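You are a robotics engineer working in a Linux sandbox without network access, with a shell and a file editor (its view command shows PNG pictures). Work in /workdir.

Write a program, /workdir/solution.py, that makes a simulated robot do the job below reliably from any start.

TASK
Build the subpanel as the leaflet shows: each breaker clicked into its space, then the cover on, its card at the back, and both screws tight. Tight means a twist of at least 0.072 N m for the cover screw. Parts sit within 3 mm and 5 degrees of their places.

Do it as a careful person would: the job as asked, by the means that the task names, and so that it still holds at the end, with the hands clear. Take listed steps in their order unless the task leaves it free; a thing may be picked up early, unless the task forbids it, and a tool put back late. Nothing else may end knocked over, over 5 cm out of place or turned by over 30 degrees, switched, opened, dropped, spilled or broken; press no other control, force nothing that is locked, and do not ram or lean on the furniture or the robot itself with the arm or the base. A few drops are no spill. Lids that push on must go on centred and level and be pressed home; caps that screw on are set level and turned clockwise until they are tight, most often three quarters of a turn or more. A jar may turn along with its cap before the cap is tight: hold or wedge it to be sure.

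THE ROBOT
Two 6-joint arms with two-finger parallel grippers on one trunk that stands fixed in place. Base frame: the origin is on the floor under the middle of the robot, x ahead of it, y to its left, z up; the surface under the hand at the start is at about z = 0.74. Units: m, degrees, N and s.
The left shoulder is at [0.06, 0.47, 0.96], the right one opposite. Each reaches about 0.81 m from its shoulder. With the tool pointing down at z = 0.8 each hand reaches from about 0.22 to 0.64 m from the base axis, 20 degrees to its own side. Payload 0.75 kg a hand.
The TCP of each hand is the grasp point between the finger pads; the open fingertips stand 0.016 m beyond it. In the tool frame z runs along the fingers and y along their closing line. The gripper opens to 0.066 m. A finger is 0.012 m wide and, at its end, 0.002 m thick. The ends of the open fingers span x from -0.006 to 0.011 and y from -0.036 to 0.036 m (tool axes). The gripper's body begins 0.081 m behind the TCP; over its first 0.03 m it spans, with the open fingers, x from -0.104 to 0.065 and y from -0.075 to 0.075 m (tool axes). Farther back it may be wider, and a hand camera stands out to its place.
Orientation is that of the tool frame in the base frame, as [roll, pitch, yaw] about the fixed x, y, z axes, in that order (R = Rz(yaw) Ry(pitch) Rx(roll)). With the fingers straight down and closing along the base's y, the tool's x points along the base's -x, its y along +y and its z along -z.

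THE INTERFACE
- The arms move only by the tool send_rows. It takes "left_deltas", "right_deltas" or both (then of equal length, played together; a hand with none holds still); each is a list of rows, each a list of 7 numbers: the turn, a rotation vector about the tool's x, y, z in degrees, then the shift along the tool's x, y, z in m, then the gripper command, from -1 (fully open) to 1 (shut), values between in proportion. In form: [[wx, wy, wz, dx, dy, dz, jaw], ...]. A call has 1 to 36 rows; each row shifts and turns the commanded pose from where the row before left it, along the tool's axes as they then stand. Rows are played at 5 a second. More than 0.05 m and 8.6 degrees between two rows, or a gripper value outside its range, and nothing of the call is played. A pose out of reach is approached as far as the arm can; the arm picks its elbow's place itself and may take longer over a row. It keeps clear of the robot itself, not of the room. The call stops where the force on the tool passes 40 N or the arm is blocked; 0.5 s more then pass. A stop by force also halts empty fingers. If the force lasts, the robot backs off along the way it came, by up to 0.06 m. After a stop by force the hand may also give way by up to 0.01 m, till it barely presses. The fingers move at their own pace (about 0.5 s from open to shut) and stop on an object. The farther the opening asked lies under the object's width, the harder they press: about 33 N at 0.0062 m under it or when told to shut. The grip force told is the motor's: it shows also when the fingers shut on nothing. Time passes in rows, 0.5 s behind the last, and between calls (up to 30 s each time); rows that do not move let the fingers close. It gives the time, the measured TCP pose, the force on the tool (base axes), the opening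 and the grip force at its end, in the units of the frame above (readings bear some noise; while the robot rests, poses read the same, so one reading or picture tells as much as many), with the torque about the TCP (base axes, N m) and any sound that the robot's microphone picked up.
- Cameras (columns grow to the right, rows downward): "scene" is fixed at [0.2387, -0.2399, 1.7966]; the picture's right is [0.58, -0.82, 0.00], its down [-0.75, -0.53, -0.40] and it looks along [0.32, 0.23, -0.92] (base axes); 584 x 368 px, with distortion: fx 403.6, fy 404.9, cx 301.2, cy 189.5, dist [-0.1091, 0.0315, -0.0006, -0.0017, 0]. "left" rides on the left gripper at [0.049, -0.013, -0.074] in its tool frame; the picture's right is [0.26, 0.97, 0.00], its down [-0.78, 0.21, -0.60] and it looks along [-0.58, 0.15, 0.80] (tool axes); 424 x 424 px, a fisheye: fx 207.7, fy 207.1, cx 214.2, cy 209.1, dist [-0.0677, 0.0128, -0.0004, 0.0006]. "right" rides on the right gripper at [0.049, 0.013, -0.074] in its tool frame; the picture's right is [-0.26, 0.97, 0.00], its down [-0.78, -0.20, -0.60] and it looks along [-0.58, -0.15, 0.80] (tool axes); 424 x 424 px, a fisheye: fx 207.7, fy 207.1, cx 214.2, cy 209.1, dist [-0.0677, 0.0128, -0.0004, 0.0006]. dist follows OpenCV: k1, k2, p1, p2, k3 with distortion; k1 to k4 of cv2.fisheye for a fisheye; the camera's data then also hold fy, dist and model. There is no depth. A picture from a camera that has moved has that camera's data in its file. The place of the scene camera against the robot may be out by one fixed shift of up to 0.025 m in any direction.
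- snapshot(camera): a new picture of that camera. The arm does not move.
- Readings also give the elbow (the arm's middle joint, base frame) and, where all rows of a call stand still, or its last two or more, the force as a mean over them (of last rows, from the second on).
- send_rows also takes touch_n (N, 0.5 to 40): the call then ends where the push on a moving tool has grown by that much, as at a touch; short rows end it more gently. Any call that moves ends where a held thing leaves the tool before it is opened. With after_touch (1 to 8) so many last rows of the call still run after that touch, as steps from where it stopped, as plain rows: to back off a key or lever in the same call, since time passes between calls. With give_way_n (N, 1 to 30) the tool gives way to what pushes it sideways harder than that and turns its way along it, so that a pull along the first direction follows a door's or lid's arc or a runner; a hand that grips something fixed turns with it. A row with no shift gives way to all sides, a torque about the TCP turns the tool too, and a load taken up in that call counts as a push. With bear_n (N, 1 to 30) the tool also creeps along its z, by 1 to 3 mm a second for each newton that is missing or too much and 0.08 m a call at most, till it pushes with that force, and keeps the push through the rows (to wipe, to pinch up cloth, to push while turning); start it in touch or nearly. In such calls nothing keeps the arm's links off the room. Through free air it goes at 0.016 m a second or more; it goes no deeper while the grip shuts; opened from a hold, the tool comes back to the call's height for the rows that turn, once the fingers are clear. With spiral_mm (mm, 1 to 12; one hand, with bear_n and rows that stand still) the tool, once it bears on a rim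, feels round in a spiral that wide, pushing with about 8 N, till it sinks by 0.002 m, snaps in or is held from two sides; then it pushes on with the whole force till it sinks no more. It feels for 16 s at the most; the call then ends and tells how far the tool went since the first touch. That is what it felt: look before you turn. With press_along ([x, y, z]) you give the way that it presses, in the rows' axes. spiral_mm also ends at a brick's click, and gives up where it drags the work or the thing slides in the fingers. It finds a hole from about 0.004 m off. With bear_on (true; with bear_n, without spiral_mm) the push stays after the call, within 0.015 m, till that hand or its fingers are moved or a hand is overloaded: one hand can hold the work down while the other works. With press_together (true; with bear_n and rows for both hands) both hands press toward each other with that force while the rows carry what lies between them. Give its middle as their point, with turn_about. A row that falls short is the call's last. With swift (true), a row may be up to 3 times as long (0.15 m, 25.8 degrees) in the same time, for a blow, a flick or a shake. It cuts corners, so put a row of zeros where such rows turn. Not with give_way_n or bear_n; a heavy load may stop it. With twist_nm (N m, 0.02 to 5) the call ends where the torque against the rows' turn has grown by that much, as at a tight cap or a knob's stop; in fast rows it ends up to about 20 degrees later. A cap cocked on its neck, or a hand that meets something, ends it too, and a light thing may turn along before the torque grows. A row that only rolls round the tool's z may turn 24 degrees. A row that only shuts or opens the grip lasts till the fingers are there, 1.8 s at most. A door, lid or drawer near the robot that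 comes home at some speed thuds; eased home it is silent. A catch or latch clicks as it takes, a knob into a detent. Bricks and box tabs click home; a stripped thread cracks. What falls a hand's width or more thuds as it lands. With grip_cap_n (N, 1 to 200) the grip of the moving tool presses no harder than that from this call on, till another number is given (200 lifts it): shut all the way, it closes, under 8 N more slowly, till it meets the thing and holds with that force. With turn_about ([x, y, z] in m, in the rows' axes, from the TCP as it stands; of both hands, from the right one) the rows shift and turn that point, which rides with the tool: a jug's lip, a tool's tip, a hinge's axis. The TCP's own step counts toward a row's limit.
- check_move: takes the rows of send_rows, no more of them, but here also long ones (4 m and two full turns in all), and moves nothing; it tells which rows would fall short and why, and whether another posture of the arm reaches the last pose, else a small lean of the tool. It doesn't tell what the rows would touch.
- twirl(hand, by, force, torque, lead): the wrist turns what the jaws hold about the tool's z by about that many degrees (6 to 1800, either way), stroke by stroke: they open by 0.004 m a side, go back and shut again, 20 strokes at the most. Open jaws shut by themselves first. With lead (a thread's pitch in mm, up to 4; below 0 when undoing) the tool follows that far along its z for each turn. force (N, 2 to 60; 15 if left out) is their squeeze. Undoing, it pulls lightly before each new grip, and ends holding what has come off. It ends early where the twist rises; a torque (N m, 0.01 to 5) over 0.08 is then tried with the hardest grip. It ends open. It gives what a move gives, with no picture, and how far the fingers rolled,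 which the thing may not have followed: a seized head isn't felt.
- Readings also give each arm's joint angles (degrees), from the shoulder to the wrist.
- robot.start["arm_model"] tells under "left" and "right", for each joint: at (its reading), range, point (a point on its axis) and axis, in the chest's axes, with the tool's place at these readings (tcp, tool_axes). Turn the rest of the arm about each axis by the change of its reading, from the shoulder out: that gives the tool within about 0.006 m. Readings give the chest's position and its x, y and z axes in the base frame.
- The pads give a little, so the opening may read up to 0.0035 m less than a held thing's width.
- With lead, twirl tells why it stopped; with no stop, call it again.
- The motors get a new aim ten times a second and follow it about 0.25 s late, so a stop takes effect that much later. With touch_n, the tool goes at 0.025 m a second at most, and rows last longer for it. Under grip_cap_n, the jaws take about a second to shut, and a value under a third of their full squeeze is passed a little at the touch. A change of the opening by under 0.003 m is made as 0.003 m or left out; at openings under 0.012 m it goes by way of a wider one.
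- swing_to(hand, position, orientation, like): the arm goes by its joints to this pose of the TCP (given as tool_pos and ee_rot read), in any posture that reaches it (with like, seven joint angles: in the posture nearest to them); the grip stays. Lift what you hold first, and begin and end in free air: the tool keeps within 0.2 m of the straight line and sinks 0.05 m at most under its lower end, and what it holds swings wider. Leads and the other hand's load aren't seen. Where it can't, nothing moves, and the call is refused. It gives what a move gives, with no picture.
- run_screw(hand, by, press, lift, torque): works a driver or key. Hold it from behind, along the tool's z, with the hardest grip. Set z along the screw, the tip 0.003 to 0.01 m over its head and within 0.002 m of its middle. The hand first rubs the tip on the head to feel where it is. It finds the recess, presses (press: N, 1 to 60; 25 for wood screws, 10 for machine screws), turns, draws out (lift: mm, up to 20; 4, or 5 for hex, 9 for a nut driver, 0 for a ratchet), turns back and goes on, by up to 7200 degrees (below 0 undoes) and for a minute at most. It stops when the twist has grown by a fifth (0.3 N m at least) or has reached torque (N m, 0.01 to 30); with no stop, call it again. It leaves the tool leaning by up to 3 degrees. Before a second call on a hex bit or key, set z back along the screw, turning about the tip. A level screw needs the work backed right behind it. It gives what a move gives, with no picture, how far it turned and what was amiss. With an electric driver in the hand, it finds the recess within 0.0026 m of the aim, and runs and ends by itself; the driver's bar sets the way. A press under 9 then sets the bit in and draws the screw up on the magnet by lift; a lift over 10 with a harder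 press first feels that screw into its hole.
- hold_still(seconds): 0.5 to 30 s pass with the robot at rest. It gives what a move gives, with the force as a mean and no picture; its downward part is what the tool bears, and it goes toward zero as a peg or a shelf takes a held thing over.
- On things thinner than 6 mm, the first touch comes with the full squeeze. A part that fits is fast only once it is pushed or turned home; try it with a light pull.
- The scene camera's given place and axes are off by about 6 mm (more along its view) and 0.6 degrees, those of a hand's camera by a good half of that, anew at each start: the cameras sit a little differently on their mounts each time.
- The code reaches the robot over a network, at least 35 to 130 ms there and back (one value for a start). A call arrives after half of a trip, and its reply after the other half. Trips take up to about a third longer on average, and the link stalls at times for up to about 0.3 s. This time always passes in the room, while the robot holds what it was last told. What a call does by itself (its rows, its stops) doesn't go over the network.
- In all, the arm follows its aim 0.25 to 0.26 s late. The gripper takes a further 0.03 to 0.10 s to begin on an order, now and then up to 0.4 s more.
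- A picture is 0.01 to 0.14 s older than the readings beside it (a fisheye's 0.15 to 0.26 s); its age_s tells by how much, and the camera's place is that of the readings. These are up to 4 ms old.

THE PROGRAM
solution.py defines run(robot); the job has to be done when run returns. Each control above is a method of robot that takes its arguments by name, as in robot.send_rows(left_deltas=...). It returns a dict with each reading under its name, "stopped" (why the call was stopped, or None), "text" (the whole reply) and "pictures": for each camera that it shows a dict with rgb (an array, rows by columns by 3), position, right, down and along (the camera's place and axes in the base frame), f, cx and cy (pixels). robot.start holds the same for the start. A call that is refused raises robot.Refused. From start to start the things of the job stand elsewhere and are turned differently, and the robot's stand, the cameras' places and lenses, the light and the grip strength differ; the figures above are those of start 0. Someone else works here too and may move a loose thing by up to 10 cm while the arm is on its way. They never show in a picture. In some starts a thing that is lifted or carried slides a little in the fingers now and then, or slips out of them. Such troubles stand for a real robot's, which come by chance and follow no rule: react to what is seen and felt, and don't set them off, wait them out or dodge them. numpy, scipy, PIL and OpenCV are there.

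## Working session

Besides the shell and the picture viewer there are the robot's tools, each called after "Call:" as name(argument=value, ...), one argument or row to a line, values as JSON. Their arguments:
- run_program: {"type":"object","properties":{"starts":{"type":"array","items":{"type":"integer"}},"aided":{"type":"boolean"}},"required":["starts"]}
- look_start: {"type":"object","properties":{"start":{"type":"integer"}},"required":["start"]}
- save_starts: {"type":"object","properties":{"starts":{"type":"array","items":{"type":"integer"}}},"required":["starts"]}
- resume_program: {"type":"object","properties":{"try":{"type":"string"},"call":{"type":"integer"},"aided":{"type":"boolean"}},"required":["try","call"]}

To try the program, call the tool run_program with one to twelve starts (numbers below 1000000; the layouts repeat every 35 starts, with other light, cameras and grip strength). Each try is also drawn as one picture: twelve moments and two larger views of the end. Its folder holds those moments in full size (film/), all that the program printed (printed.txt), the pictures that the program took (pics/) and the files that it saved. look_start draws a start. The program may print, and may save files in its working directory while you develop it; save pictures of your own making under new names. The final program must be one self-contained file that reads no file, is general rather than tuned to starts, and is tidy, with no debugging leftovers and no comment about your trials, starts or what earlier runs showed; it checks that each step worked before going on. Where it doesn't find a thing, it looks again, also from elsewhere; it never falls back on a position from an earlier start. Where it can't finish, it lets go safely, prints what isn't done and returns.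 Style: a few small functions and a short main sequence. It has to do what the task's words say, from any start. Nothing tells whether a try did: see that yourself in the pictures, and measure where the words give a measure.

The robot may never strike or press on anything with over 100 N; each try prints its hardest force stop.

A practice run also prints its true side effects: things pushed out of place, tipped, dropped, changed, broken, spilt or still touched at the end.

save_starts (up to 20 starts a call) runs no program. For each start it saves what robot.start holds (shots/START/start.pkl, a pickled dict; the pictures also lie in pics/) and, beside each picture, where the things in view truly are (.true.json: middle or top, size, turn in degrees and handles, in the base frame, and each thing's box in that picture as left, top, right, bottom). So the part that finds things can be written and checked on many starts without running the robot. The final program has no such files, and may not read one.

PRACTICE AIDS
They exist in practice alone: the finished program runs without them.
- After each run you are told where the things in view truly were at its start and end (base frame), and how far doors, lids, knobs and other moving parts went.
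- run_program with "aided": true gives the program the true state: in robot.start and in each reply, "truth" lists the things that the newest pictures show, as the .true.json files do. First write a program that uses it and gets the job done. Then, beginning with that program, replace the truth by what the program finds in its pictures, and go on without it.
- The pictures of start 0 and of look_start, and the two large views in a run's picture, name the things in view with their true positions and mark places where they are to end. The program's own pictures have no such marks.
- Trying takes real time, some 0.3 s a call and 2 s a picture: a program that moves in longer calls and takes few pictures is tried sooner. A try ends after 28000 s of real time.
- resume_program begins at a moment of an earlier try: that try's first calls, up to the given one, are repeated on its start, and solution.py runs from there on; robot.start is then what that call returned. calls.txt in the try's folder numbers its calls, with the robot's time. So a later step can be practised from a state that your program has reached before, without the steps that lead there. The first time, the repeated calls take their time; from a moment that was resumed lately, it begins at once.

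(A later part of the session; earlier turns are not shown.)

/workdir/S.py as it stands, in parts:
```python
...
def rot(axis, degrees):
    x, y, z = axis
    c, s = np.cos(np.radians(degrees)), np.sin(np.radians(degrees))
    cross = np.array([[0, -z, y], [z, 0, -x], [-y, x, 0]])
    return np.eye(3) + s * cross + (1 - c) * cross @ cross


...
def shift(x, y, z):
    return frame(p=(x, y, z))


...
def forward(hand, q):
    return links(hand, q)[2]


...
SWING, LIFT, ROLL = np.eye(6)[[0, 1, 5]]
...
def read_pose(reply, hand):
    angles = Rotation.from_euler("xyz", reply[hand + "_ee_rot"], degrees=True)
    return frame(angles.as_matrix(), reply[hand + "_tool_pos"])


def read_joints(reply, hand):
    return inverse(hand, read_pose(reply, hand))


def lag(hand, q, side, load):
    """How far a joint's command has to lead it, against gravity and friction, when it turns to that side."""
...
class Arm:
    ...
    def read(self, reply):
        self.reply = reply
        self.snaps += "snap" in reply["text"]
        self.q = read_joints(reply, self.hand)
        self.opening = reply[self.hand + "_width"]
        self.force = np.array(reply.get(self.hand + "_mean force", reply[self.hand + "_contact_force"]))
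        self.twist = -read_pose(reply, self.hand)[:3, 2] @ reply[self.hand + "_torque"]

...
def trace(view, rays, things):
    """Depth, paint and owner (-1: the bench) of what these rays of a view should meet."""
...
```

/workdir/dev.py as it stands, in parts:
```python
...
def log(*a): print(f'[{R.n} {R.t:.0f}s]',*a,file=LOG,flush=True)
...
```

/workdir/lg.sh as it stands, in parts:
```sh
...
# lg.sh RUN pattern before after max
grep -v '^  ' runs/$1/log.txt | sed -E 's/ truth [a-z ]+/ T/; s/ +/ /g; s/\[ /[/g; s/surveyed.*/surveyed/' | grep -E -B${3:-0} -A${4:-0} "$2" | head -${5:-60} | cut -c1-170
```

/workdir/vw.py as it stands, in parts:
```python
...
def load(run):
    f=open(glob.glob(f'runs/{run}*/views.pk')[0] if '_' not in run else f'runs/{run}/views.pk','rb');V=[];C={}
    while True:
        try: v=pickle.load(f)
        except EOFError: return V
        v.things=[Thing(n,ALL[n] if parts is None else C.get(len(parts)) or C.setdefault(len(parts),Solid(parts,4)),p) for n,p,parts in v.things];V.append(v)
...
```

```bash
cd /workdir; for s in 124 125 126 127 128 129 130 131 132 133 135 136; do echo "== $s $(grep -E 'CHECKPOINT' runs/052_start$s/log.txt | sed -E 's/\[([0-9]+) .*CHECKPOINT (.*)/\2@\1/' | tr '\n' ' ')"; grep -E "SETBACK|REFUSED|!!" runs/052_start$s/log.txt | grep -v -E "heard.*(snap|click)|torque against|twist" | sed -E 's/ [0-9]+s\]/]/; s/; the commanded.*//' | cut -c1-150; done; cat runs/052_start124/printed.txt | head
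```

```text
== 124 0@280 1@311 2@363 3@396 4@447 5@499 6@553 7@607 in-1@745 in1@890 down@1105 8@1218 
[611]    !! send_rows stopped in row 19 (left hand): the force on the tool passed its limit at 40 N (the readings are from after the stop)
[853]    !! send_rows stopped in row 3 (right hand): the held thing left the tool
[987]    !! send_rows stopped in row 32 (right hand): the held thing left the tool
[999]    !! send_rows stopped in row 7 (right hand): the torque grew by the amount asked
[1082]    !! send_rows stopped in row 32 (right hand): the held thing left the tool
[1099]    !! send_rows stopped in row 7 (right hand): the held thing left the tool
== 125 0@727 1@759 2@790 3@850 4@884 5@928 6@993 7@1051 in-1@1145 in1@1270 down@1463 8@1592 
[148] SETBACK the box is not where it was
[336] SETBACK something is in the right hand's way
[444] SETBACK something is in the right hand's way
[551]    !! send_rows stopped in row 3 (right hand): the force on the tool passed its limit at 40 N (the readings are from after the stop)
[551] SETBACK the right arm was stopped on its way
[1436]    !! send_rows stopped in row 16 (right hand): the torque grew by the amount asked
[1458]    !! send_rows stopped in row 21 (right hand): the torque grew by the amount asked
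== 126 0@483 1@527 2@572 3@617 4@1048 5@1124 6@1191 7@1252 in-1@1346 in1@1469 down@1639 down@1940 down@2151 8@2247 
[203]    !! send_rows stopped in row 6 (right hand): the held thing left the tool
[203] SETBACK the right arm was stopped on its way
[328]    !! send_rows stopped in row 6 (right hand): the held thing left the tool
[328] SETBACK the right arm was stopped on its way
[638]    !! send_rows stopped in row 6 (right hand): the held thing left the tool
[638] SETBACK the right arm was stopped on its way
[746]    !! send_rows stopped in row 10 (right hand): the held thing left the tool
[746] SETBACK the right arm was stopped on its way
[858]    !! send_rows stopped in row 5 (right hand): the held thing left the tool
[858] SETBACK the right arm was stopped on its way
[1307]    !! send_rows stopped in row 1 (right hand): the force on the tool passed its limit at 56 N (the readings are from after the stop)
[1538]    !! send_rows stopped in row 30 (right hand): the torque grew by the amount asked
[1551]    !! send_rows stopped in row 29 (right hand): the held thing left the tool
[1624]    !! send_rows stopped in row 22 (right hand): the torque grew by the amount asked
[1634]    !! send_rows stopped in row 24 (right hand): the held thing left the tool
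[1858]    !! send_rows stopped in row 14 (right hand): the held thing left the tool
[1858] SETBACK the right arm was stopped on its way
[2015]    !! send_rows stopped in row 9 (right hand): the held thing left the tool
[2026] SETBACK the driver is not in the fingers
== 127 0@358 1@389 2@421 3@626 4@1006 5@1066 6@1109 7@1176 
[217]    !! send_rows stopped in row 7 (right hand): the held thing left the tool
[217] SETBACK the right arm was stopped on its way
[447]    !! send_rows stopped in row 9 (right hand): the held thing left the tool
[447] SETBACK the right arm was stopped on its way
[649]    !! send_rows stopped in row 5 (right hand): the held thing left the tool
[649] SETBACK the right arm was stopped on its way
[754] SETBACK the red is not where it was
[864]    !! send_rows stopped in row 5 (right hand): the held thing left the tool
[865] SETBACK something is in the right hand's way
[1394] SETBACK the screw is not in its hole
[1727]    !! send_rows stopped in row 1 (right hand): the force on the tool passed its limit at 40 N (the readings are from after the stop)
[1728]    !! send_rows stopped in row 8 (right hand): the torque grew by the amount asked
[1760] SETBACK the screw is not in its hole
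[2076] SETBACK the screw is not in its hole
== 128 0@211 1@239 2@271 3@445 4@604 5@663 6@718 7@789 in-1@918 in1@1159 down@1312 down@1611 down@1720 8@1776 
[313]    !! send_rows stopped in row 6 (right hand): the held thing left the tool
[313] SETBACK the right arm was stopped on its way
[449] SETBACK the red is not where it was
[972] SETBACK the screw is not in the fingers
[1187]    !! send_rows stopped in row 28 (right hand): the torque grew by the amount asked
[1226]    !! send_rows stopped in row 22 (right hand): the torque grew by the amount asked
[1297]    !! send_rows stopped in row 15 (right hand): the torque grew by the amount asked
[1307]    !! send_rows stopped in row 5 (right hand): the torque grew by the amount asked
[1530]    !! send_rows stopped in row 4 (right hand): the held thing left the tool
[1530] SETBACK the driver is not in the fingers
[1643] SETBACK the driver is not where it was
== 129 0@314 1@362 2@393 3@448 4@490 5@558 6@604 7@662 in-1@826 in1@948 down@1117 8@1224 
[107] SETBACK the red is not where it was
[1016]    !! send_rows stopped in row 18 (right hand): the torque grew by the amount asked
[1029]    !! send_rows stopped in row 7 (right hand): the torque grew by the amount asked
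[1099]    !! send_rows stopped in row 20 (right hand): the torque grew by the amount asked
[1112]    !! send_rows stopped in row 3 (right hand): the torque grew by the amount asked
== 130 0@471 1@513 2@550 3@601 4@645 5@709 6@754 7@926 in-1@1028 in1@1188 down@1353 down@1446 8@1673 
[123] SETBACK the red is not where it was
[318]    !! send_rows stopped in row 7 (right hand): the held thing left the tool
[318] SETBACK the right arm was stopped on its way
[784]    !! send_rows stopped in row 11 (left hand): the held thing left the tool
[784] SETBACK the left arm was stopped on its way
[1256]    !! send_rows stopped in row 32 (right hand): the torque grew by the amount asked
[1269]    !! send_rows stopped in row 23 (right hand): the torque grew by the amount asked
[1335]    !! send_rows stopped in row 24 (right hand): the torque grew by the amount asked
[1348]    !! send_rows stopped in row 27 (right hand): the held thing left the tool
[1365]    !! send_rows stopped in row 9 (right hand): the held thing left the tool
[1365] SETBACK the right arm was stopped on its way
[1671]    !! send_rows stopped in row 32 (right hand): the force on the tool passed its limit at 40 N (the readings are from after the stop)
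== 131 0@322 1@345 2@377 3@575 4@602 5@667 6@714 7@821 in-1@926 in1@1050 down@1247 8@1344 
[119] SETBACK the blue is not where it was
[416]    !! send_rows stopped in row 25 (right hand): the held thing left the tool
[416] SETBACK the right arm was stopped on its way
[825]    !! send_rows stopped in row 22 (left hand): the force on the tool passed its limit at 40 N (the readings are from after the stop)
[1090]    !! send_rows stopped in row 34 (right hand): the held thing left the tool
[1153]    !! send_rows stopped in row 14 (right hand): the torque grew by the amount asked
[1219]    !! send_rows stopped in row 36 (right hand): the torque grew by the amount asked
[1230]    !! send_rows stopped in row 29 (right hand): the torque grew by the amount asked
== 132 0@262 1@304 2@329 3@393 4@467 5@640 6@697 7@769 in-1@862 in1@963 down@1138 8@1237 
[505]    !! send_rows stopped in row 5 (right hand): the held thing left the tool
[505] SETBACK the right arm was stopped on its way
[1032]    !! send_rows stopped in row 18 (right hand): the torque grew by the amount asked
[1046]    !! send_rows stopped in row 21 (right hand): the torque grew by the amount asked
[1121]    !! send_rows stopped in row 34 (right hand): the held thing left the tool
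[1133]    !! send_rows stopped in row 4 (right hand): the torque grew by the amount asked
== 133 0@291 1@325 2@351 3@412 4@553 5@627 6@675 7@745 in-1@1620 in1@1748 down@1937 8@2209 
[415] SETBACK the red is not where it was
[863] SETBACK the screw is not in its hole
[1125] SETBACK the screw is not in the fingers
[1400] SETBACK the screw is not in its hole
[1806]    !! send_rows stopped in row 31 (right hand): the held thing left the tool
[1822]    !! send_rows stopped in row 6 (right hand): the torque grew by the amount asked
[1888]    !! send_rows stopped in row 19 (right hand): the torque grew by the amount asked
[1932]    !! send_rows stopped in row 23 (right hand): the held thing left the tool
== 135 0@342 1@373 2@400 3@460 4@505 5@565 6@609 7@668 in-1@830 in1@1123 down@1313 8@1578 
[886] SETBACK no screw can be taken
[1160]    !! send_rows stopped in row 35 (right hand): the held thing left the tool
[1197]    !! send_rows stopped in row 29 (right hand): the torque grew by the amount asked
[1211]    !! send_rows stopped in row 3 (right hand): the torque grew by the amount asked
[1296]    !! send_rows stopped in row 4 (right hand): the torque grew by the amount asked
[1308]    !! send_rows stopped in row 8 (right hand): the held thing left the tool
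== 136 0@316 1@357 2@394 3@440 4@468 5@517 6@579 7@678 in-1@810 in1@950 down@1118 8@1222 
[1024]    !! send_rows stopped in row 26 (right hand): the torque grew by the amount asked
[1038]    !! send_rows stopped in row 3 (right hand): the torque grew by the amount asked
[1076]    !! send_rows stopped in row 31 (right hand): the torque grew by the amount asked
[1113]    !! send_rows stopped in row 4 (right hand): the torque grew by the amount asked
calls 1220 t 2405 cpu 64
```

```bash
cd /workdir; sed -n '/CHECKPOINT 7/,$p' runs/052_start127/log.txt | sed -E 's/ +/ /g; s/\[ /[/g; s/ [0-9]+s\]/]/; s/surveyed.*(\(.screw.*)/surveyed \1/' | grep -v -E "confirm|inspect" | cut -c1-420 | head -90
```

```text
[1176] CHECKPOINT 7
[1180] pushed [12.734 19.5422 -15.088 2.6334 -0.3746 1.2665] [-2.72 28.5 3.39]
[1204] pinched screw 0.0079 v158
[1205] taken screw 0.0079 [-0.4 0.6 -17.2 0.3 0.1 -0.1]
[1205] facing (-0.002, np.float64(10.189176130661385), 125) [10.5971 19.999 121.3745 39.9174 67.6327 39.7691]
[1213] aimed [-0.4 -0.1 0. -0.2 -0.1 0. ] 6.7 -0.05
[1240] feel -0.1,-0.7,4.6/1.3 0.8,-0.1,3.6/1.6 0.5,1.1,2.6/1.1 1.3,1.3,1.9/1.4 1.3,1.7,1.6/1.7 1.1,1.7,1.0/1.1 1.3,2.2,-0.1/1.1 1.5,1.9,-0.0/1.1 1.9,1.8,-0.5/2.9 2.1,2.1,-0.6/2.7 2.3,2.0,-0.8/2.7 2.6,2.0,-0.8/5.2 2.2,1.8,-0.7/7.0 1.8,2.2,-0.8/4.8 1.4,2.3,-0.9/2.6 1.2,1.8,-1.2/5.3 0.9,1.9,-1.3/6.2 2.0,1.9,-1.5/6.8 2.1,2.2,-1.9/3.5 2.3,2.4,-1.9/2.9 2.5,2.1,-2.2/4.2 3.1,2.4,-2.5/5.0 3.4,2.3,-2.6/4.8 3.8,2.2,-2.6/4.1 4.4
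[1246] aimed [-0.1 -0.5 0. 0.2 0.1 0. ] 8.5 -0.07
[1271] feel -2.0,-1.6,5.8/0.9 -1.4,-0.8,4.3/0.9 -1.3,0.2,3.1/1.1 -1.0,0.5,2.8/0.8 -0.7,1.2,1.7/1.4 -0.8,1.2,1.0/1.4 -0.7,1.6,0.7/1.0 -0.5,2.0,0.1/1.1 -0.3,2.1,-0.4/1.0 -0.2,2.3,-0.6/2.0 0.2,2.1,-0.6/3.3 1.5,2.4,-0.7/3.0 0.5,2.2,-0.7/3.3 -0.1,2.8,-0.5/3.1 -1.2,2.1,-0.6/3.4 0.3,2.3,-0.6/3.2 1.0,2.4,-0.7/4.1 1.7,2.7,-0.7/2.8 2.2,1.9,-1.0/3.1 2.6,2.3,-1.0/2.9 3.5,2.3,-1.1/2.2 3.5,1.9,-1.4/4.9 2.9,2.1,-1.2/3.4 2.7,2.5,-1.
[1278] aimed [0.2 -0.4 0. -0.3 -0.3 0.2] 5.8 -0.07
[1305] feel 0.3,-1.7,4.0/0.8 0.4,-1.9,3.7/1.2 0.8,-2.1,2.6/1.8 0.3,-1.2,1.5/1.1 0.6,-1.0,0.6/0.8 0.3,-1.2,0.0/1.2 0.5,-0.9,-0.3/0.9 0.9,-0.7,-0.6/1.1 0.8,-0.2,-1.0/1.9 1.4,-0.0,-1.0/1.7 1.6,-0.0,-1.0/2.4 1.8,0.5,-1.3/3.2 0.0,0.3,-1.4/5.7 0.5,0.6,-1.7/3.5 -0.7,0.3,-1.2/3.6 -1.1,0.1,-1.2/4.2 -0.2,-0.2,-1.7/4.7 0.3,0.2,-1.9/3.8 -0.4,0.5,-1.9/3.0 -0.4,0.2,-2.0/5.2 1.5,-0.1,-2.0/4.0 0.8,0.0,-2.2/3.7 1.9,0.8,-2.6/2.1 2.6,0
[1311] aimed [0.1 -0.1 0. 0.3 0.1 -0.1] 7.5 -0.24
[1340] feel -1.7,-2.8,6.7/1.2 -1.4,-2.1,5.4/1.1 -1.2,-1.4,4.0/1.5 -0.4,-1.1,2.5/1.3 -0.3,-0.5,1.9/1.2 -0.3,-0.2,1.3/1.5 -0.3,0.0,1.0/1.5 -0.1,-0.1,0.8/1.3 0.2,0.3,0.1/0.8 0.2,0.6,-0.3/1.2 0.2,1.3,-1.6/1.1 0.3,1.4,-1.9/1.2 0.4,1.5,-2.1/1.3 0.8,1.3,-2.7/1.2 1.0,2.1,-3.6/2.6 1.3,2.3,-3.6/2.6 1.5,2.2,-3.6/3.1 1.7,2.8,-3.6/3.8 1.9,2.2,-3.9/4.5 2.1,2.6,-4.0/4.8 2.5,2.6,-4.4/5.0 3.1,2.8,-5.2/5.2 3.1,3.4,-5.5/4.8 3.0,3.4,-5.
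[1344] entered screw v164
[1357] twirl [-0.2 -0.8 0.2] 0.003 None [-0.4 -0.7 0.1] 0.02 
[1369] twirl [0.8 0.4 0.5] 0.0026 None [0.9 -0.5 0.6] 0.01 
[1376] twirl [-0.4 -0.5 1.3] 0.003 None [-0.3 -0.7 1.7] 0.05 
[1389] twirl [0.9 0.2 2.1] 0.0026 None [1.2 -0.4 2.4] -0.04 
[1394] run down screw 0 v170
[1394] SETBACK the screw is not in its hole
[1521] on cover screw 0.5727 v183
[1521] on cover screw 0.5727 v184
[1521] on cover screw 0.5727 v185
[1521] surveyed ('screw', array([0.64 , -0.324, 0.744]))
[1537] pinched screw 0.0079 v189
[1538] taken screw 0.0079 [-0.4 0.6 -18.2 0. 0.1 -0.4]
[1569] pinched screw 0.0079 v196
[1570] taken screw 0.0079 [0.8 0. -17.2 -0.3 0.3 0.4]
[1570] facing (-0.002, np.float64(9.10480383695354), 125) [10.1854 19.7115 121.7514 40.3846 67.513 39.0198]
[1579] aimed [-0.2 0.3 0. 0. -0.1 0. ] 7.7 -0.08
[1609] feel -0.1,-1.3,5.3/1.5 0.4,-0.5,4.1/1.2 0.6,0.0,2.8/1.4 0.8,0.5,2.4/1.4 1.0,0.8,1.9/1.6 1.0,1.2,1.6/1.4 1.3,1.3,0.5/1.1 1.4,1.6,-0.2/1.4 1.5,1.6,-0.4/1.6 1.6,1.9,-0.9/1.2 1.3,2.2,-1.7/0.8 1.5,2.0,-2.0/2.5 2.1,1.6,-2.0/3.8 1.2,2.4,-2.0/2.0 0.9,2.0,-2.1/4.4 1.3,1.7,-2.2/4.4 0.3,1.9,-2.2/3.4 0.7,1.9,-2.3/3.0 0.8,1.8,-2.3/4.7 1.2,1.8,-2.5/3.2 1.7,1.6,-2.6/3.7 2.3,1.8,-2.5/5.3 2.8,1.7,-2.5/4.0 3.3,1.6,-2.7/4.5 3.6,
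[1622] aimed [-0.2 1.1 0. 0.2 0.1 0. ] 8.9 -0.32
[1633] aimed [0.2 -0.1 0. -0.4 -0.2 0.2] 4.2 -0.08
[1661] feel -0.3,-0.4,3.3/0.8 -0.1,-0.6,2.8/1.6 -0.3,-0.2,2.4/1.1 -0.0,0.2,1.9/1.1 0.1,0.6,0.4/1.1 0.2,0.5,0.0/1.1 -0.2,0.8,0.0/1.0 -0.1,1.4,-0.5/1.1 0.8,1.4,-0.9/1.3 0.6,1.6,-1.3/2.0 1.0,1.9,-1.3/1.8 1.4,1.6,-1.5/4.1 0.1,1.9,-1.6/3.9 0.8,2.0,-1.5/4.5 -0.3,2.2,-1.5/4.5 -1.0,1.9,-1.5/5.5 0.2,1.8,-1.4/4.2 0.8,1.4,-1.7/3.4 1.2,2.6,-2.0/3.8 2.0,2.0,-1.9/4.0 2.1,2.5,-1.9/3.6 2.6,3.4,-2.3/1.8 3.2,2.4,-2.3/2.8 3.1,2.8,-2.4/
[1669] aimed [0.1 -0.4 0. -0.1 0.1 0.1] 7.7 -0.09
[1701] feel -2.3,-3.0,6.1/1.5 -1.8,-2.4,5.1/1.0 -1.7,-1.5,3.2/1.0 -1.8,-1.3,2.6/0.2 -1.4,-1.4,1.9/0.4 -1.0,-0.7,2.0/1.1 -0.7,-0.4,1.2/1.2 -0.7,-0.3,0.3/0.9 -0.7,-0.5,-0.3/1.2 -0.7,-0.1,-0.7/1.0 -0.6,0.2,-1.5/1.8 -0.7,0.6,-1.9/1.1 -0.3,1.2,-2.3/1.1 -0.4,1.1,-2.6/1.3 -0.3,1.1,-2.9/1.1 0.0,2.0,-3.8/2.0 0.3,1.6,-3.7/3.4 0.6,1.9,-3.8/3.3 0.8,2.2,-3.9/3.6 1.0,1.9,-4.0/5.0 1.2,2.1,-4.1/4.8 2.2,2.3,-4.6/6.4 3.2,2.1,-5.1/4.7 
[1705] entered screw v201
[1718] twirl [-0.6 -0.3 -0.5] 0.0026 None [-0.3 0. -0.2] -0.07 
[1727] !! send_rows stopped in row 1 (right hand): the force on the tool passed its limit at 40 N (the readings are from after the stop); the commanded pose is now the measured one
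[1728] !! send_rows stopped in row 8 (right hand): the torque grew by the amount asked; the commanded pose is now the measured one
[1728] twirl [0.2 0.6 0.6] 0.0026 48 [1.3 0. 1. ] -0.02 the torque grew by the amount
[1737] twirl [0.7 -0.3 1. ] 0.0026 None [1.3 0.2 1.5] 0.03 
[1744] twirl [0.1 0.1 1.6] 0.003 None [0.3 -0.2 2. ] -0.01 
[1755] twirl [0.4 -0.1 2. ] 0.003 None [1. -1.1 2.3] -0.01 
[1760] run down screw 47.5485 v208
[1760] SETBACK the screw is not in its hole
[1878] on cover screw 0.6424 v218
[1878] on cover screw 0.6424 v219
[1878] on cover screw 0.6424 v220
[1878] surveyed ('screw', array([0.641, -0.324, 0.744]))
[1894] pinched screw 0.0079 v224
[1895] taken screw 0.0079 [-0.2 -0.3 -17.5 -0.1 0.2 -0.4]
[1927] pinched screw 0.0079 v231
[1928] taken screw 0.0079 [0.3 -0.6 -17.2 -0. -0.4 -0.1]
[1928] facing (-0.002, np.float64(10.076038330690428), 125) [10.3056 20.0993 121.5179 40.3105 67.7422 39.3344]
[1936] aimed [-0. -0.5 0. -0.1 -0. -0. ] 6.1 -0.17
[1963] feel -0.0,-0.3,4.1/1.0 0.6,0.4,2.6/1.2 0.6,0.6,2.2/0.9 0.3,0.7,2.0/1.3 0.8,1.2,1.0/1.2 0.8,1.7,0.6/1.4 1.1,1.4,0.6/1.4 0.6,1.5,-0.7/1.2 1.0,1.6,-1.3/2.8 1.2,1.7,-1.3/2.6 1.5,1.8,-1.3/3.6 0.1,1.8,-1.4/1.9 -0.1,2.2,-1.5/2.5 -0.0,1.7,-1.7/5.5 0.2,1.5,-1.8/5.6 -0.4,2.1,-1.8/3.2 -0.9,1.7,-1.7/4.7 0.1,2.0,-1.9/6.0 0.3,2.0,-2.0/4.1 0.7,2.1,-2.1/4.7 1.2,1.9,-2.2/3.2 1.8,1.9,-2.4/3.0 2.6,2.0,-2.6/2.4 2.6,1.9,-2.7/4.7 2
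[1970] aimed [0.1 -0.3 0. 0.2 0.1 -0. ] 7.1 -0.08
[2004] feel 1.1,-2.1,5.9/1.5 1.4,-0.8,4.2/1.1 1.3,-0.4,3.2/1.2 1.8,-0.3,2.4/0.9 2.1,-0.0,1.5/1.4 2.3,0.1,1.2/0.9 2.2,0.3,0.8/1.1 2.3,0.4,0.3/1.1 2.5,0.8,-0.2/1.1 2.8,1.0,-0.8/1.1 2.9,0.6,-1.2/1.6 2.5,0.9,-1.9/1.2 2.7,1.1,-2.7/1.0 2.8,1.5,-3.1/1.7 3.0,1.4,-3.0/2.6 3.2,1.5,-3.0/3.6 2.2,1.4,-2.8/1.5 2.1,1.5,-3.0/4.1 2.4,1.2,-3.1/1.8 2.4,1.5,-3.1/3.4 1.5,1.4,-3.3/3.8 1.3,1.5,-3.4/5.0 1.5,1.4,-3.4/4.0 1.8,1.4,-3.4/4.3 2.1
[2013] aimed [0.2 -0.3 0. -0.3 -0.4 0.2] 4.9 -0.07
[2027] feel 0.3,-1.8,3.5/1.1 0.5,-2.1,3.3/1.2 0.9,-1.5,2.2/1.3 0.9,-0.9,1.3/1.2 0.9,-0.8,0.8/1.4 0.8,-0.5,-0.3/0.8 1.3,-0.7,-0.6/1.1 1.3,-0.4,-1.1/1.5 1.3,0.5,-1.8/0.8 1.5,0.2,-2.3/2.3 1.9,0.2,-2.3/1.6 2.0,0.5,-2.4/2.5 2.0,1.3,-3.8/1.3 1.7,1.8,-4.5/0.7 13
[2031] entered screw v236
[2046] twirl [-0.5 -0.6 0.1] 0.0 None [-0.8 -0.7 -1. ] 0.02 
[2057] twirl [0.7 0. -0. ] 0.0 None [0.3 0.3 -0.1] 0.0 
[2064] twirl [-0. 0.2 -0.1] 0.0 None [-0.4 0.7 -0.4] 0.08 
[2071] twirl [0. -0. 0.1] 0.0 None [-0.3 0.5 -0. ] -0.01 
[2076] run down screw 0 v242
[2076] SETBACK the screw is not in its hole
[2192] on cover screw 0.4618 v252
[2192] on cover screw 0.4618 v253
[2192] on cover screw 0.4618 v254
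[2192] surveyed ('screw', array([0.641, -0.324, 0.744]))
[2208] pinched screw 0.0079 v258
[2209] taken screw 0.0079 [-1.6 0.1 -18.7 -0.1 0.4 0.3]
[2242] pinched screw 0.0079 v265
[2243] taken screw 0.0079 [0.6 0.3 -16.3 -0.3 0.3 0.5]
[2243] facing (-0.002, np.float64(9.526178302266802), 125) [10.2576 19.7367 121.9225 40.723 67.47 39.2256]
[2252] aimed [-0.3 0.3 0. -0. -0.1 0. ] 7.1 -0.02
[2269] feel -1.7,-1.9,4.9/1.1 -1.3,-1.2,4.1/1.2 -1.4,-0.9,3.2/1.2 -1.3,-0.3,2.0/1.7 -1.3,-0.3,1.6/1.4 -0.8,0.3,0.8/1.2 -1.0,0.5,0.2/1.4 -0.4,0.4,-0.1/1.6 -0.1,0.7,-0.2/1.5 -0.1,1.3,-0.8/1.4 -0.2,1.5,-1.6/1.3 0.2,1.2,-1.6/2.0 0.0,0.7,-2.0/2.9 -0.2,0.8,-2.6/2.4 -0.2,1.0,-3.1/0.6 0.2,1.1,-4.1/1.9 0.0,1.4,-4.5/0.6 13
[2273] entered screw v268
[2286] twirl [0.1 0.8 -0.9] 0.0079 299 [1. -1.9 -1.7] 0.01 
[2297] twirl [-0.1 0.1 1.1] 0.0073 300 [0.8 -2.2 0.5] 0.03 
[2301] Traceback (most recent call last):
 File "/workdir/dev.py", line 62, in run
 try: f(begin(robot))
 ~^^^^^^^^^^^^^^
 File "solution.py", line 8, in run
 S.run(robot)
 ~~~~~^^^^^^^
 File "/workdir/S.py", line 2430, in run
```

```bash
cd /workdir && cat tr.py | head -20; cat > t_creep.py <<'E'
import glob,re,pickle,dev,S
from dev import *
def trace_of(run):
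    out=[]
    with open(f'runs/{run}/trace.pk','rb') as f:
        try:
            while 1: out.append(pickle.load(f))
        except Exception: pass
    return out
rows=[]
for p in sorted(glob.glob('runs/05[12]_*/log.txt')):
    run=p.split('/')[1];L=open(p).read().split('\n');T={t[0]:t for t in trace_of(run)};tap=0
    for i,l in enumerate(L):
        if ' facing ' in l: tap=0;q2=float(re.findall(r'\[([^\[]*)\]$',l)[0].split()[2])
        if '  feel ' in l:
            n=int(l[1:].split()[0]);st=np.array([[float(x) for x in re.split('[,/]',w)] for w in l.split('feel')[1].split()[:-1]])
            n0=n-len(st);q=[read_joints(T[k][3],'right') for k in range(n0,n0+5)];cmd=dict(T[n0+1][4])['right']
            off=cmd-q[0]-lag('right',q[0],0,0)
            ok=st[-1,2]<-4.2 and st[-1,3]<3;load=next((k for k in range(3,len(st)) if st[k,3]-np.median(st[:3,3])>1.8),len(st)-1)
            at0=[np.interp(0,-np.minimum.accumulate(st[:,2]),st[:,j]) for j in(0,1)]
            rows.append((run,tap,q2,ok,len(st),at0,st[load,:3],off,q[4]-q[0]));tap+=1
pickle.dump(rows,open('v/creep.pkl','wb'))
for r in rows:
    if r[1]==0: print(r[0][2:3],r[0][9:],'near' if r[2]>100 else 'far ',int(r[3]),r[4],np.round(r[5],1),r[6],r[7].round(2),r[8].round(2))
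E
python3 t_creep.py | sed -E 's/ +/ /g; s/\[ /[/g'
```

```text
from S import *
import pickle,re,glob
np.set_printoptions(precision=3,suppress=True,linewidth=200)
def trace_of(run):
    f=open(f'/workdir/runs/{run}/trace.pk','rb');T=[]
    while True:
        try:T.append(pickle.load(f))
        except EOFError:return T
def rows_frames(e):
    n,k,a,r,cmd=e
    hand='left' if 'left_deltas' in a else 'right'
    if not cmd: return hand,None
    M=forward(hand,dict(cmd)[hand]);F=[]
    for row in a[hand+'_deltas']:
        M=M@frame(turn(row[:3]),row[3:6]);F.append(M)
    return hand,F
1 100 near 1 33 [-1.5 1.2] [1.5 0.2 1.4] [0.28 0.67 0.25 0.28 0.11 0.16] [0.23 0.75 0.12 -0.01 0.03 0.03]
1 100 far 1 18 [-0.9 0.7] [-0.2 0.2 0.3] [-0. 1.23 -0.02 0.11 0.09 0.4 ] [0.02 0.5 -0.12 -0.15 0.16 0.22]
1 49 near 0 29 [1. -0.8] [1.5 -1.1 0.1] [-0.4 1.42 0.24 -0.72 -0.57 0.23] [-0.02 0.9 0.1 -0.02 -0.02 -0.42]
1 49 far 0 29 [-0.1 1.1] [1.1 0.8 2.4] [-0.3 1.74 0.24 0.19 0.15 -0.13] [-0.08 0.43 0.57 0.39 -0.08 0.14]
1 54 near 0 42 [0.2 0.8] [1.2 1.2 -1.5] [0.22 0.76 -0.01 0.43 0.1 0.35] [0.02 0.86 0.28 0.16 -0.25 -0.28]
1 54 near 1 18 [1.5 0.6] [2.5 1. -4.4] [0.4 0.57 0.26 0.23 0.07 0.3 ] [0.21 1.24 -0.01 0.1 -0.06 -0.03]
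1 54 near 0 41 [-0.5 -0.1] [0.1 1.1 -0.8] [-0.02 0.58 0.35 0.35 -0.06 -0.4 ] [-0.25 1.08 -0.05 0.13 0.1 -0.42]
1 55 near 1 17 [1.4 0.2] [2. 1.2 -4.7] [0.13 0.46 0.02 -0.14 0.67 0.75] [0.04 0.87 0.07 0.27 0.1 -0.26]
1 55 far 0 35 [1.6 2.5] [2.3 2.3 -0.2] [-0.13 0.8 0.74 0.57 0.36 0.35] [0.11 0.52 0.58 0.18 0.01 -0.19]
1 79 near 1 17 [0.1 -0.5] [1.1 0.3 -2.7] [-0.36 0.57 -0.26 -0.44 0.52 0.32] [0.07 0.9 -0.17 -0.23 0.11 0.07]
1 79 far 1 15 [-2.3 -0.9] [1.1 -1.1 1.8] [-0.5 0.8 -0.04 0.21 0.4 0.2 ] [0.09 0.42 -0.37 0. 0.17 0.11]
1 80 near 1 17 [-0.2 0. ] [0.9 0.9 -4.3] [-0.44 0.75 0.06 0.12 0.27 -0.22] [-0.17 0.97 0.03 0.22 -0.11 -0.48]
1 80 far 1 19 [0.8 0.3] [0.8 0. 0.1] [-0.15 0.64 1.11 0.24 -0.48 0.06] [-0.02 0.69 0.01 -0.07 0.02 0.11]
1 85 near 1 18 [2.1 0.6] [2.2 1.9 -4.5] [0.34 0.65 0.89 0.53 -1.06 -0.65] [0.1 0.64 0.05 0.04 0.1 -0.19]
1 85 far 1 14 [1.5 0.7] [1.9 1.4 -4.6] [0.61 0.92 1.49 0.2 -1.38 -0.25] [0.21 0.35 0.3 0.06 -0.07 -0.41]
1 87 near 0 17 [0.6 -0.1] [0.4 0. 2.9] [-0.46 1. -0.27 -0.44 0.44 -0.91] [-0.14 0.72 0.14 0.03 0.07 -0.76]
1 87 far 1 15 [-0.6 0.2] [-0.7 1. -4.5] [-0.82 1.61 -1.29 0.02 1.03 0.27] [-0.16 0.32 0.04 0.13 0.2 -0.52]
1 88 near 0 16 [0.4 -0.5] [1. -1.3 -4.2] [0.23 0.28 0.44 0.01 0.37 -0.23] [-0.01 0.93 0.18 -0.15 -0.11 -0.39]
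1 88 near 1 16 [-0.9 1. ] [0.1 2.3 -5.1] [-0.22 0.46 0.32 0.05 0.5 0.56] [-0.21 1. -0.01 0.14 0.21 0.1 ]
1 88 far 1 16 [-1.3 0.6] [1.3 -0.5 1.9] [0.01 0.73 0.15 0.36 0.45 0.71] [0.05 0.46 -0.1 0.09 0.22 0.06]
1 91 near 1 15 [1.2 -0.9] [1. 1. -4.5] [0.72 1. 0.06 0.59 -0.76 -0.32] [0.26 0.77 -0.14 0.19 -0.09 -0.27]
1 91 far 1 20 [0.2 -1.6] [-0. -0.1 -4.3] [0.18 1.69 -1.13 0.32 -0.46 0.71] [-0.02 0.59 -0.33 0.02 -0.08 -0.49]
1 99 near 1 15 [-1.1 0.5] [2.1 0.6 2. ] [-0. 0.42 -0.36 -0.16 0.9 0.67] [0.28 0.71 -0.04 0.05 0.07 0.06]
1 99 far 1 14 [1.7 1.2] [1.6 1.9 -4.6] [0.15 1.01 0.06 -0.21 0.36 0.35] [0.22 0.6 -0.09 -0.39 0.09 0.13]
2 124 near 1 33 [0.4 0.7] [3. 0.3 1.2] [-0.33 0.47 -0.08 0.21 0.59 -0.3 ] [0.24 0.77 0.09 0.21 0.2 0.08]
2 124 far 1 14 [-0.3 0.8] [0.6 0.7 -4.3] [-0.46 0.17 1.07 0.2 -0.29 -0.32] [0.01 0.82 0.01 -0.06 0.12 -0. ]
2 125 near 1 17 [1.3 1.1] [2.1 2. -4.5] [-0.09 0.89 0.1 -0.26 0.21 -0.2 ] [0.32 0.77 -0.01 -0.41 0.04 0.29]
2 125 far 1 17 [0.5 -1.6] [-0.8 -2. 0.7] [-0.42 0.97 -0. 0.45 -0.34 -0.55] [-0.09 0.89 -0.48 0.03 -0.05 -0.56]
2 126 near 1 15 [-0.5 0.6] [-0.3 1.5 -4.9] [0.11 0.04 0.46 0.28 0.14 0.72] [-0.23 0.75 0.28 -0.01 -0.14 0.2 ]
2 126 far 1 7 [1.7 0.6] [3.7 2.1 -4.8] [-0.05 1.27 0.5 0.42 -0.25 0.44] [0.25 0.34 0.81 0.21 -0.34 -0.32]
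2 127 near 0 27 [1.3 2.2] [2.6 2. -0.8] [-0.29 1.09 0.28 0.2 -0.09 -0.57] [0.1 0.87 0.25 0.08 -0.01 -0.02]
2 127 near 0 30 [1.4 1.5] [2.1 1.6 -2. ] [-0.02 1.56 -0.06 0.33 -0.22 -0.65] [0.1 0.97 0.12 -0.14 0.01 -0.3 ]
2 127 near 0 27 [0.9 1.4] [1.5 1.8 -1.3] [0.38 0.74 0.29 -0.19 -0. 0.26] [0.31 0.75 -0.05 -0.4 0.05 -0.02]
2 127 near 1 17 [-0.6 0.4] [0. 1.4 -4.5] [-0.3 0.5 1.11 0.39 -0.29 -0.62] [-0.34 1.01 0.08 0.11 -0.05 -0.51]
2 128 near 1 18 [-0.3 0.4] [0.8 0.7 -2. ] [0.11 1.25 0.23 0.66 -0.24 -0.09] [-0.05 1.45 0. 0.06 -0.04 0.02]
2 128 far 1 16 [-1.2 0.1] [-1. 0.5 -4.3] [0. 1.11 -0.4 0.14 -0.22 0.56] [0.08 0.67 -0.35 -0.28 0.09 0.36]
2 129 near 1 14 [1. 1.1] [0.4 0.7 -4.3] [-0.56 0.66 0.1 -0.08 0.71 -0.33] [-0.01 1.02 0.01 -0.13 0.14 -0.41]
2 129 far 1 14 [0.4 0.1] [0.9 0.1 -0.8] [-0.51 0.57 0.92 0.09 -0.21 -0.14] [0.03 0.88 0.02 -0.06 -0.1 -0.39]
2 130 near 1 19 [-0.4 1.3] [0.4 1. -0.5] [-0.13 1.25 -0.08 -0.22 0.27 0.83] [0.03 0.9 -0.01 -0.4 -0.03 0.5 ]
2 130 far 0 18 [1.2 0.8] [1.2 0.8 1.5] [-0.74 1.26 0.01 -0.33 0.28 0.09] [-0.04 0.03 -0.05 -0.29 0.26 -0.15]
2 131 near 1 14 [-0.7 1.1] [0. 1.8 -4.3] [0.14 0.29 0.19 0.18 -0. 0.1 ] [-0.06 0.69 -0.03 -0.21 -0.09 -0.14]
2 131 far 1 12 [1.1 -0.3] [1.3 0.8 -4.4] [0.15 1.03 -0.46 -0.02 -0.09 0.18] [0.13 0.4 0.04 -0.01 -0.1 -0.4 ]
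2 132 near 1 17 [-0.6 0.1] [1.2 -1. 1.2] [0.02 0.49 -0.3 -0.11 0.65 0.7 ] [0.15 1.2 0.04 0.01 -0.13 0.14]
2 132 far 1 16 [-0.3 0.3] [-0.6 0.4 -4.6] [-0.55 1.06 -0.74 0.37 0.69 0.66] [-0.17 0.53 0.01 0.1 0.07 -0.12]
2 133 near 0 28 [-0.9 1.6] [-0.2 2. -1.8] [-0.55 1.08 -0.45 -0.55 0.62 0.32] [-0.14 0.34 0.16 -0.17 -0.05 0.19]
2 133 near 0 21 [1.6 2.1] [2.3 1.7 0.8] [-0.37 1.73 -0.67 -0.44 0.91 0.53] [0.17 0.85 0.13 -0.12 0.09 0.49]
2 133 near 0 16 [0.5 -0. ] [1.1 1.1 -4.2] [-0.74 2.04 -0.93 -0.38 0.77 0.13] [0.04 0.97 -0.01 0.04 0.05 0.04]
2 133 far 1 17 [0.1 -0.6] [0.7 0.7 -5.3] [-1.02 2.14 -0.63 0.64 0.51 -0.25] [-0.03 0.8 0.07 0.11 -0.17 -0.25]
2 135 near 1 15 [-1.3 -0.1] [-1.2 0.4 -4.3] [-0.21 0.47 0.21 0.58 0.23 -0.37] [-0.27 0.71 -0.03 0.05 0.04 -0.51]
2 135 far 1 15 [-0.3 1.6] [0.1 0.9 -4.7] [-0.21 1.78 -2.61 0.04 1.34 -0.28] [-0.06 0.64 -0.07 0.03 -0.24 -0.22]
2 136 near 1 16 [0.8 0.8] [1.4 0.8 -0.5] [-0.16 1.35 0.01 0.2 -0.15 0.34] [0.17 1.11 0.07 0.15 -0.11 0.09]
2 136 far 0 23 [0.5 -2.7] [-1.2 -2. -0. ] [-0.63 1.58 -1.13 0.54 0.1 0.49] [-0.07 0.75 -0.73 0.09 0.19 -0.14]
```

```bash
cd /workdir && cat > t_creep2.py <<'E'
import glob,re,pickle,dev,S
from dev import *
from tr import trace_of
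E=[];D=[]
for p in sorted(glob.glob('runs/05[12]_*/log.txt')):
    run=p.split('/')[1];L=open(p).read().split('\n');T={t[0]:t for t in trace_of(run)}
    for i,l in enumerate(L):
        if '  feel ' in l:
            n=int(l[1:].split()[0]);st=np.array([[float(x) for x in re.split('[,/]',w)] for w in l.split('feel')[1].split()[:-1]])
            n0=n-len(st)
            if len(st)<8: continue
            q=np.array([read_joints(T[k][3],'right') for k in range(n0,n0+7)])
            P=shift(0.012,0,0.028)
            # displacement not due to the shoulder
            d=np.array([(forward('right',np.r_[x[0],q[0][1],x[2:]])@P)[:3,3]-(forward('right',q[0])@P)[:3,3] for x in q])*1000
            w=(forward('right',q[0]+LIFT*.01)@P-forward('right',q[0])@P)[:3,3];d=d-np.outer(d[:,2],w/w[2])
            r=rot(Z,q[0][0]);E.append(d@r);D.append(q-q[0])
E=np.array(E);D=np.array(D);print(len(E))
for j,nm in enumerate(('radial','tangential')):
    print(nm,'mean',E[:,:,j].mean(0).round(2),'rms',np.sqrt((E[:,:,j]**2).mean(0)).round(2),'rms after1',np.sqrt(((E[:,:,j]-E[:,1:2,j])**2).mean(0)).round(2),'after2',np.sqrt(((E[:,:,j]-E[:,2:3,j])**2).mean(0)).round(2))
print(D.mean(0).round(2));print(D.std(0).round(2))
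E
python3 t_creep2.py
```

```text
69
radial mean [ 0.   -0.17 -0.25 -0.29 -0.2  -0.21 -0.15] rms [0.   0.79 0.92 0.96 0.97 1.01 1.02] rms after1 [0.79 0.   0.4  0.47 0.47 0.52 0.57] after2 [0.92 0.4  0.   0.33 0.36 0.43 0.47]
tangential mean [0.   0.17 0.28 0.19 0.2  0.24 0.24] rms [0.   0.77 0.87 0.86 0.9  0.97 0.95] rms after1 [0.77 0.   0.33 0.37 0.41 0.54 0.5 ] after2 [0.87 0.33 0.   0.33 0.38 0.45 0.45]
[[ 0.    0.    0.    0.    0.    0.  ]
 [ 0.04  0.31  0.01 -0.01 -0.01 -0.15]
 [ 0.05  0.51  0.   -0.01  0.01 -0.13]
 [ 0.04  0.65  0.   -0.02  0.02 -0.14]
 [ 0.04  0.77 -0.01 -0.02  0.02 -0.13]
 [ 0.05  0.87 -0.   -0.    0.01 -0.17]
 [ 0.04  0.97 -0.01  0.01  0.01 -0.17]]
[[0.   0.   0.   0.   0.   0.  ]
 [0.14 0.16 0.15 0.16 0.11 0.29]
 [0.16 0.22 0.19 0.15 0.13 0.27]
 [0.16 0.25 0.19 0.16 0.12 0.32]
 [0.16 0.26 0.21 0.18 0.12 0.3 ]
 [0.16 0.28 0.21 0.15 0.13 0.3 ]
 [0.16 0.3  0.22 0.18 0.14 0.33]]
```

```bash
cd /workdir && cat > t_creep3.py <<'E'
import glob,re,pickle,dev,S
from dev import *
from tr import trace_of
for p in sorted(glob.glob('runs/052_*/log.txt')):
    run=p.split('/')[1];L=open(p).read().split('\n');T={t[0]:t for t in trace_of(run)};out=[]
    for i,l in enumerate(L):
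        if ' facing ' in l: out.append('\n   ')
        if '  feel ' in l:
            n=int(l[1:].split()[0]);st=np.array([[float(x) for x in re.split('[,/]',w)] for w in l.split('feel')[1].split()[:-1]])
            load=next((k for k in range(3,len(st)) if st[k,3]-np.median(st[:3,3])>1.8),None)
            s=f"[{'-' if load is None else st[load,2]}>{st[-1,2]}]"
            if 'entered' in L[i+1]:
                z=[read_pose(T[k][3],'right')[2,3] for k in (n,n+1)];r=T[n+1][3]
                tw=next(x for x in L[i:] if 'twirl' in x)
                s+=f" IN z={st[-1,2]+1000*(z[1]-z[0]):.1f} F={np.round(r.get('right_mean force',r['right_contact_force']),1)} w={r['right_width']} {'FALSE' if 'None' in tw else 'ok'}"
            out.append(s)
    print(run[9:],*out)
E
python3 t_creep3.py | sed -E 's/ +/ /g; s/\[ /[/g' | tr -d '\n' | sed -E 's/ok ?(1[23][0-9]) /ok\n\1 /g; s/FALSE/FALSE\n   /g'
```

```text
124  [1.2>-5.8] IN z=-5.6 F=[0. 1. -0.8] w=0.0077 ok  [->-4.3] IN z=-10.2 F=[-5.8 -5.5 1.7] w=0.0077 ok
125  [->-4.5] IN z=-7.2 F=[-1.6 1.1 2.9] w=0.0078 ok  [0.7>-4.3] IN z=-7.5 F=[1.6 3.1 2.2] w=0.0078 ok
126  [->-4.9]  [->-4.8] IN z=-6.6 F=[-7.2 -4.4 2. ] w=0.0077 ok
127  [-0.8>-2.8] [-0.6>-1.2] [-1.3>-2.9] [-3.6>-9.9] IN z=-5.3 F=[0.6 -0.3 -2.9] w=0.0076 FALSE
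     [-2.0>-3.7] [-1.5>-2.8] [-3.7>-10.4] IN z=-6.5 F=[4.6 0.6 -2.3] w=0.0076 FALSE
     [-1.3>-2.6] [-3.0>-4.6] [->-4.5] IN z=-4.9 F=[-1. 0.2 7.8] w=0.0079 FALSE
     [->-4.5] IN z=-7.8 F=[1.7 -1.7 2.1] w=0.0079 ok
128  [-2.0>-4.4] IN z=-9.3 F=[-4.3 -2.6 2.9] w=0.0078 ok  [->-4.3] IN z=-9.0 F=[2. 0.8 2. ] w=0.0074 ok
129  [->-4.3] IN z=-7.4 F=[-0.9 -1.1 3.2] w=0.0077 ok  [-0.8>-5.0] IN z=-7.5 F=[1.1 1. 2.8] w=0.0077 ok
130  [-0.5>-5.2] IN z=-7.1 F=[-1. -0.5 3. ] w=0.0078 ok  [->1.5] [->-4.5] IN z=-8.5 F=[0.1 1.8 2.9] w=0.0077 ok
131  [->-4.3] IN z=-7.7 F=[-1.6 -1.2 3.5] w=0.0079 ok  [->-4.4] IN z=-7.7 F=[0.4 1.6 2.2] w=0.0079 ok
132  [1.2>-4.8] IN z=-7.1 F=[-2.3 -2.1 2.8] w=0.0078 ok  [->-4.6] IN z=-7.4 F=[-4.8 -4.4 1.8] w=0.0078 ok
133  [-1.8>-4.7] IN z=-5.6 F=[-2.2 0.4 5.7] w=0.0077 FALSE
     [0.8>0.2] [0.5>-4.1] [-2.4>-6.3] IN z=-5.5 F=[4.5 1.6 -2.3] w=0.0075 FALSE
     [->-4.2] IN z=-8.0 F=[-6.1 -2.3 3. ] w=0.0079 ok  [->-5.3] IN z=-7.4 F=[-3. -5.1 3.2] w=0.0077 ok
135  [->-4.3] IN z=-6.8 F=[0.8 -0.5 3.1] w=0.0078 ok  [->-4.7] IN z=-5.6 F=[5. 4.5 4.6] w=0.0076 ok
136  [-0.5>-4.4] IN z=-8.5 F=[-5.7 -3. 2.7] w=0.008 ok  [-0.0>-4.2] IN z=-6.2 F=[5.4 5.4 -3.2] w=0.008 ok
```

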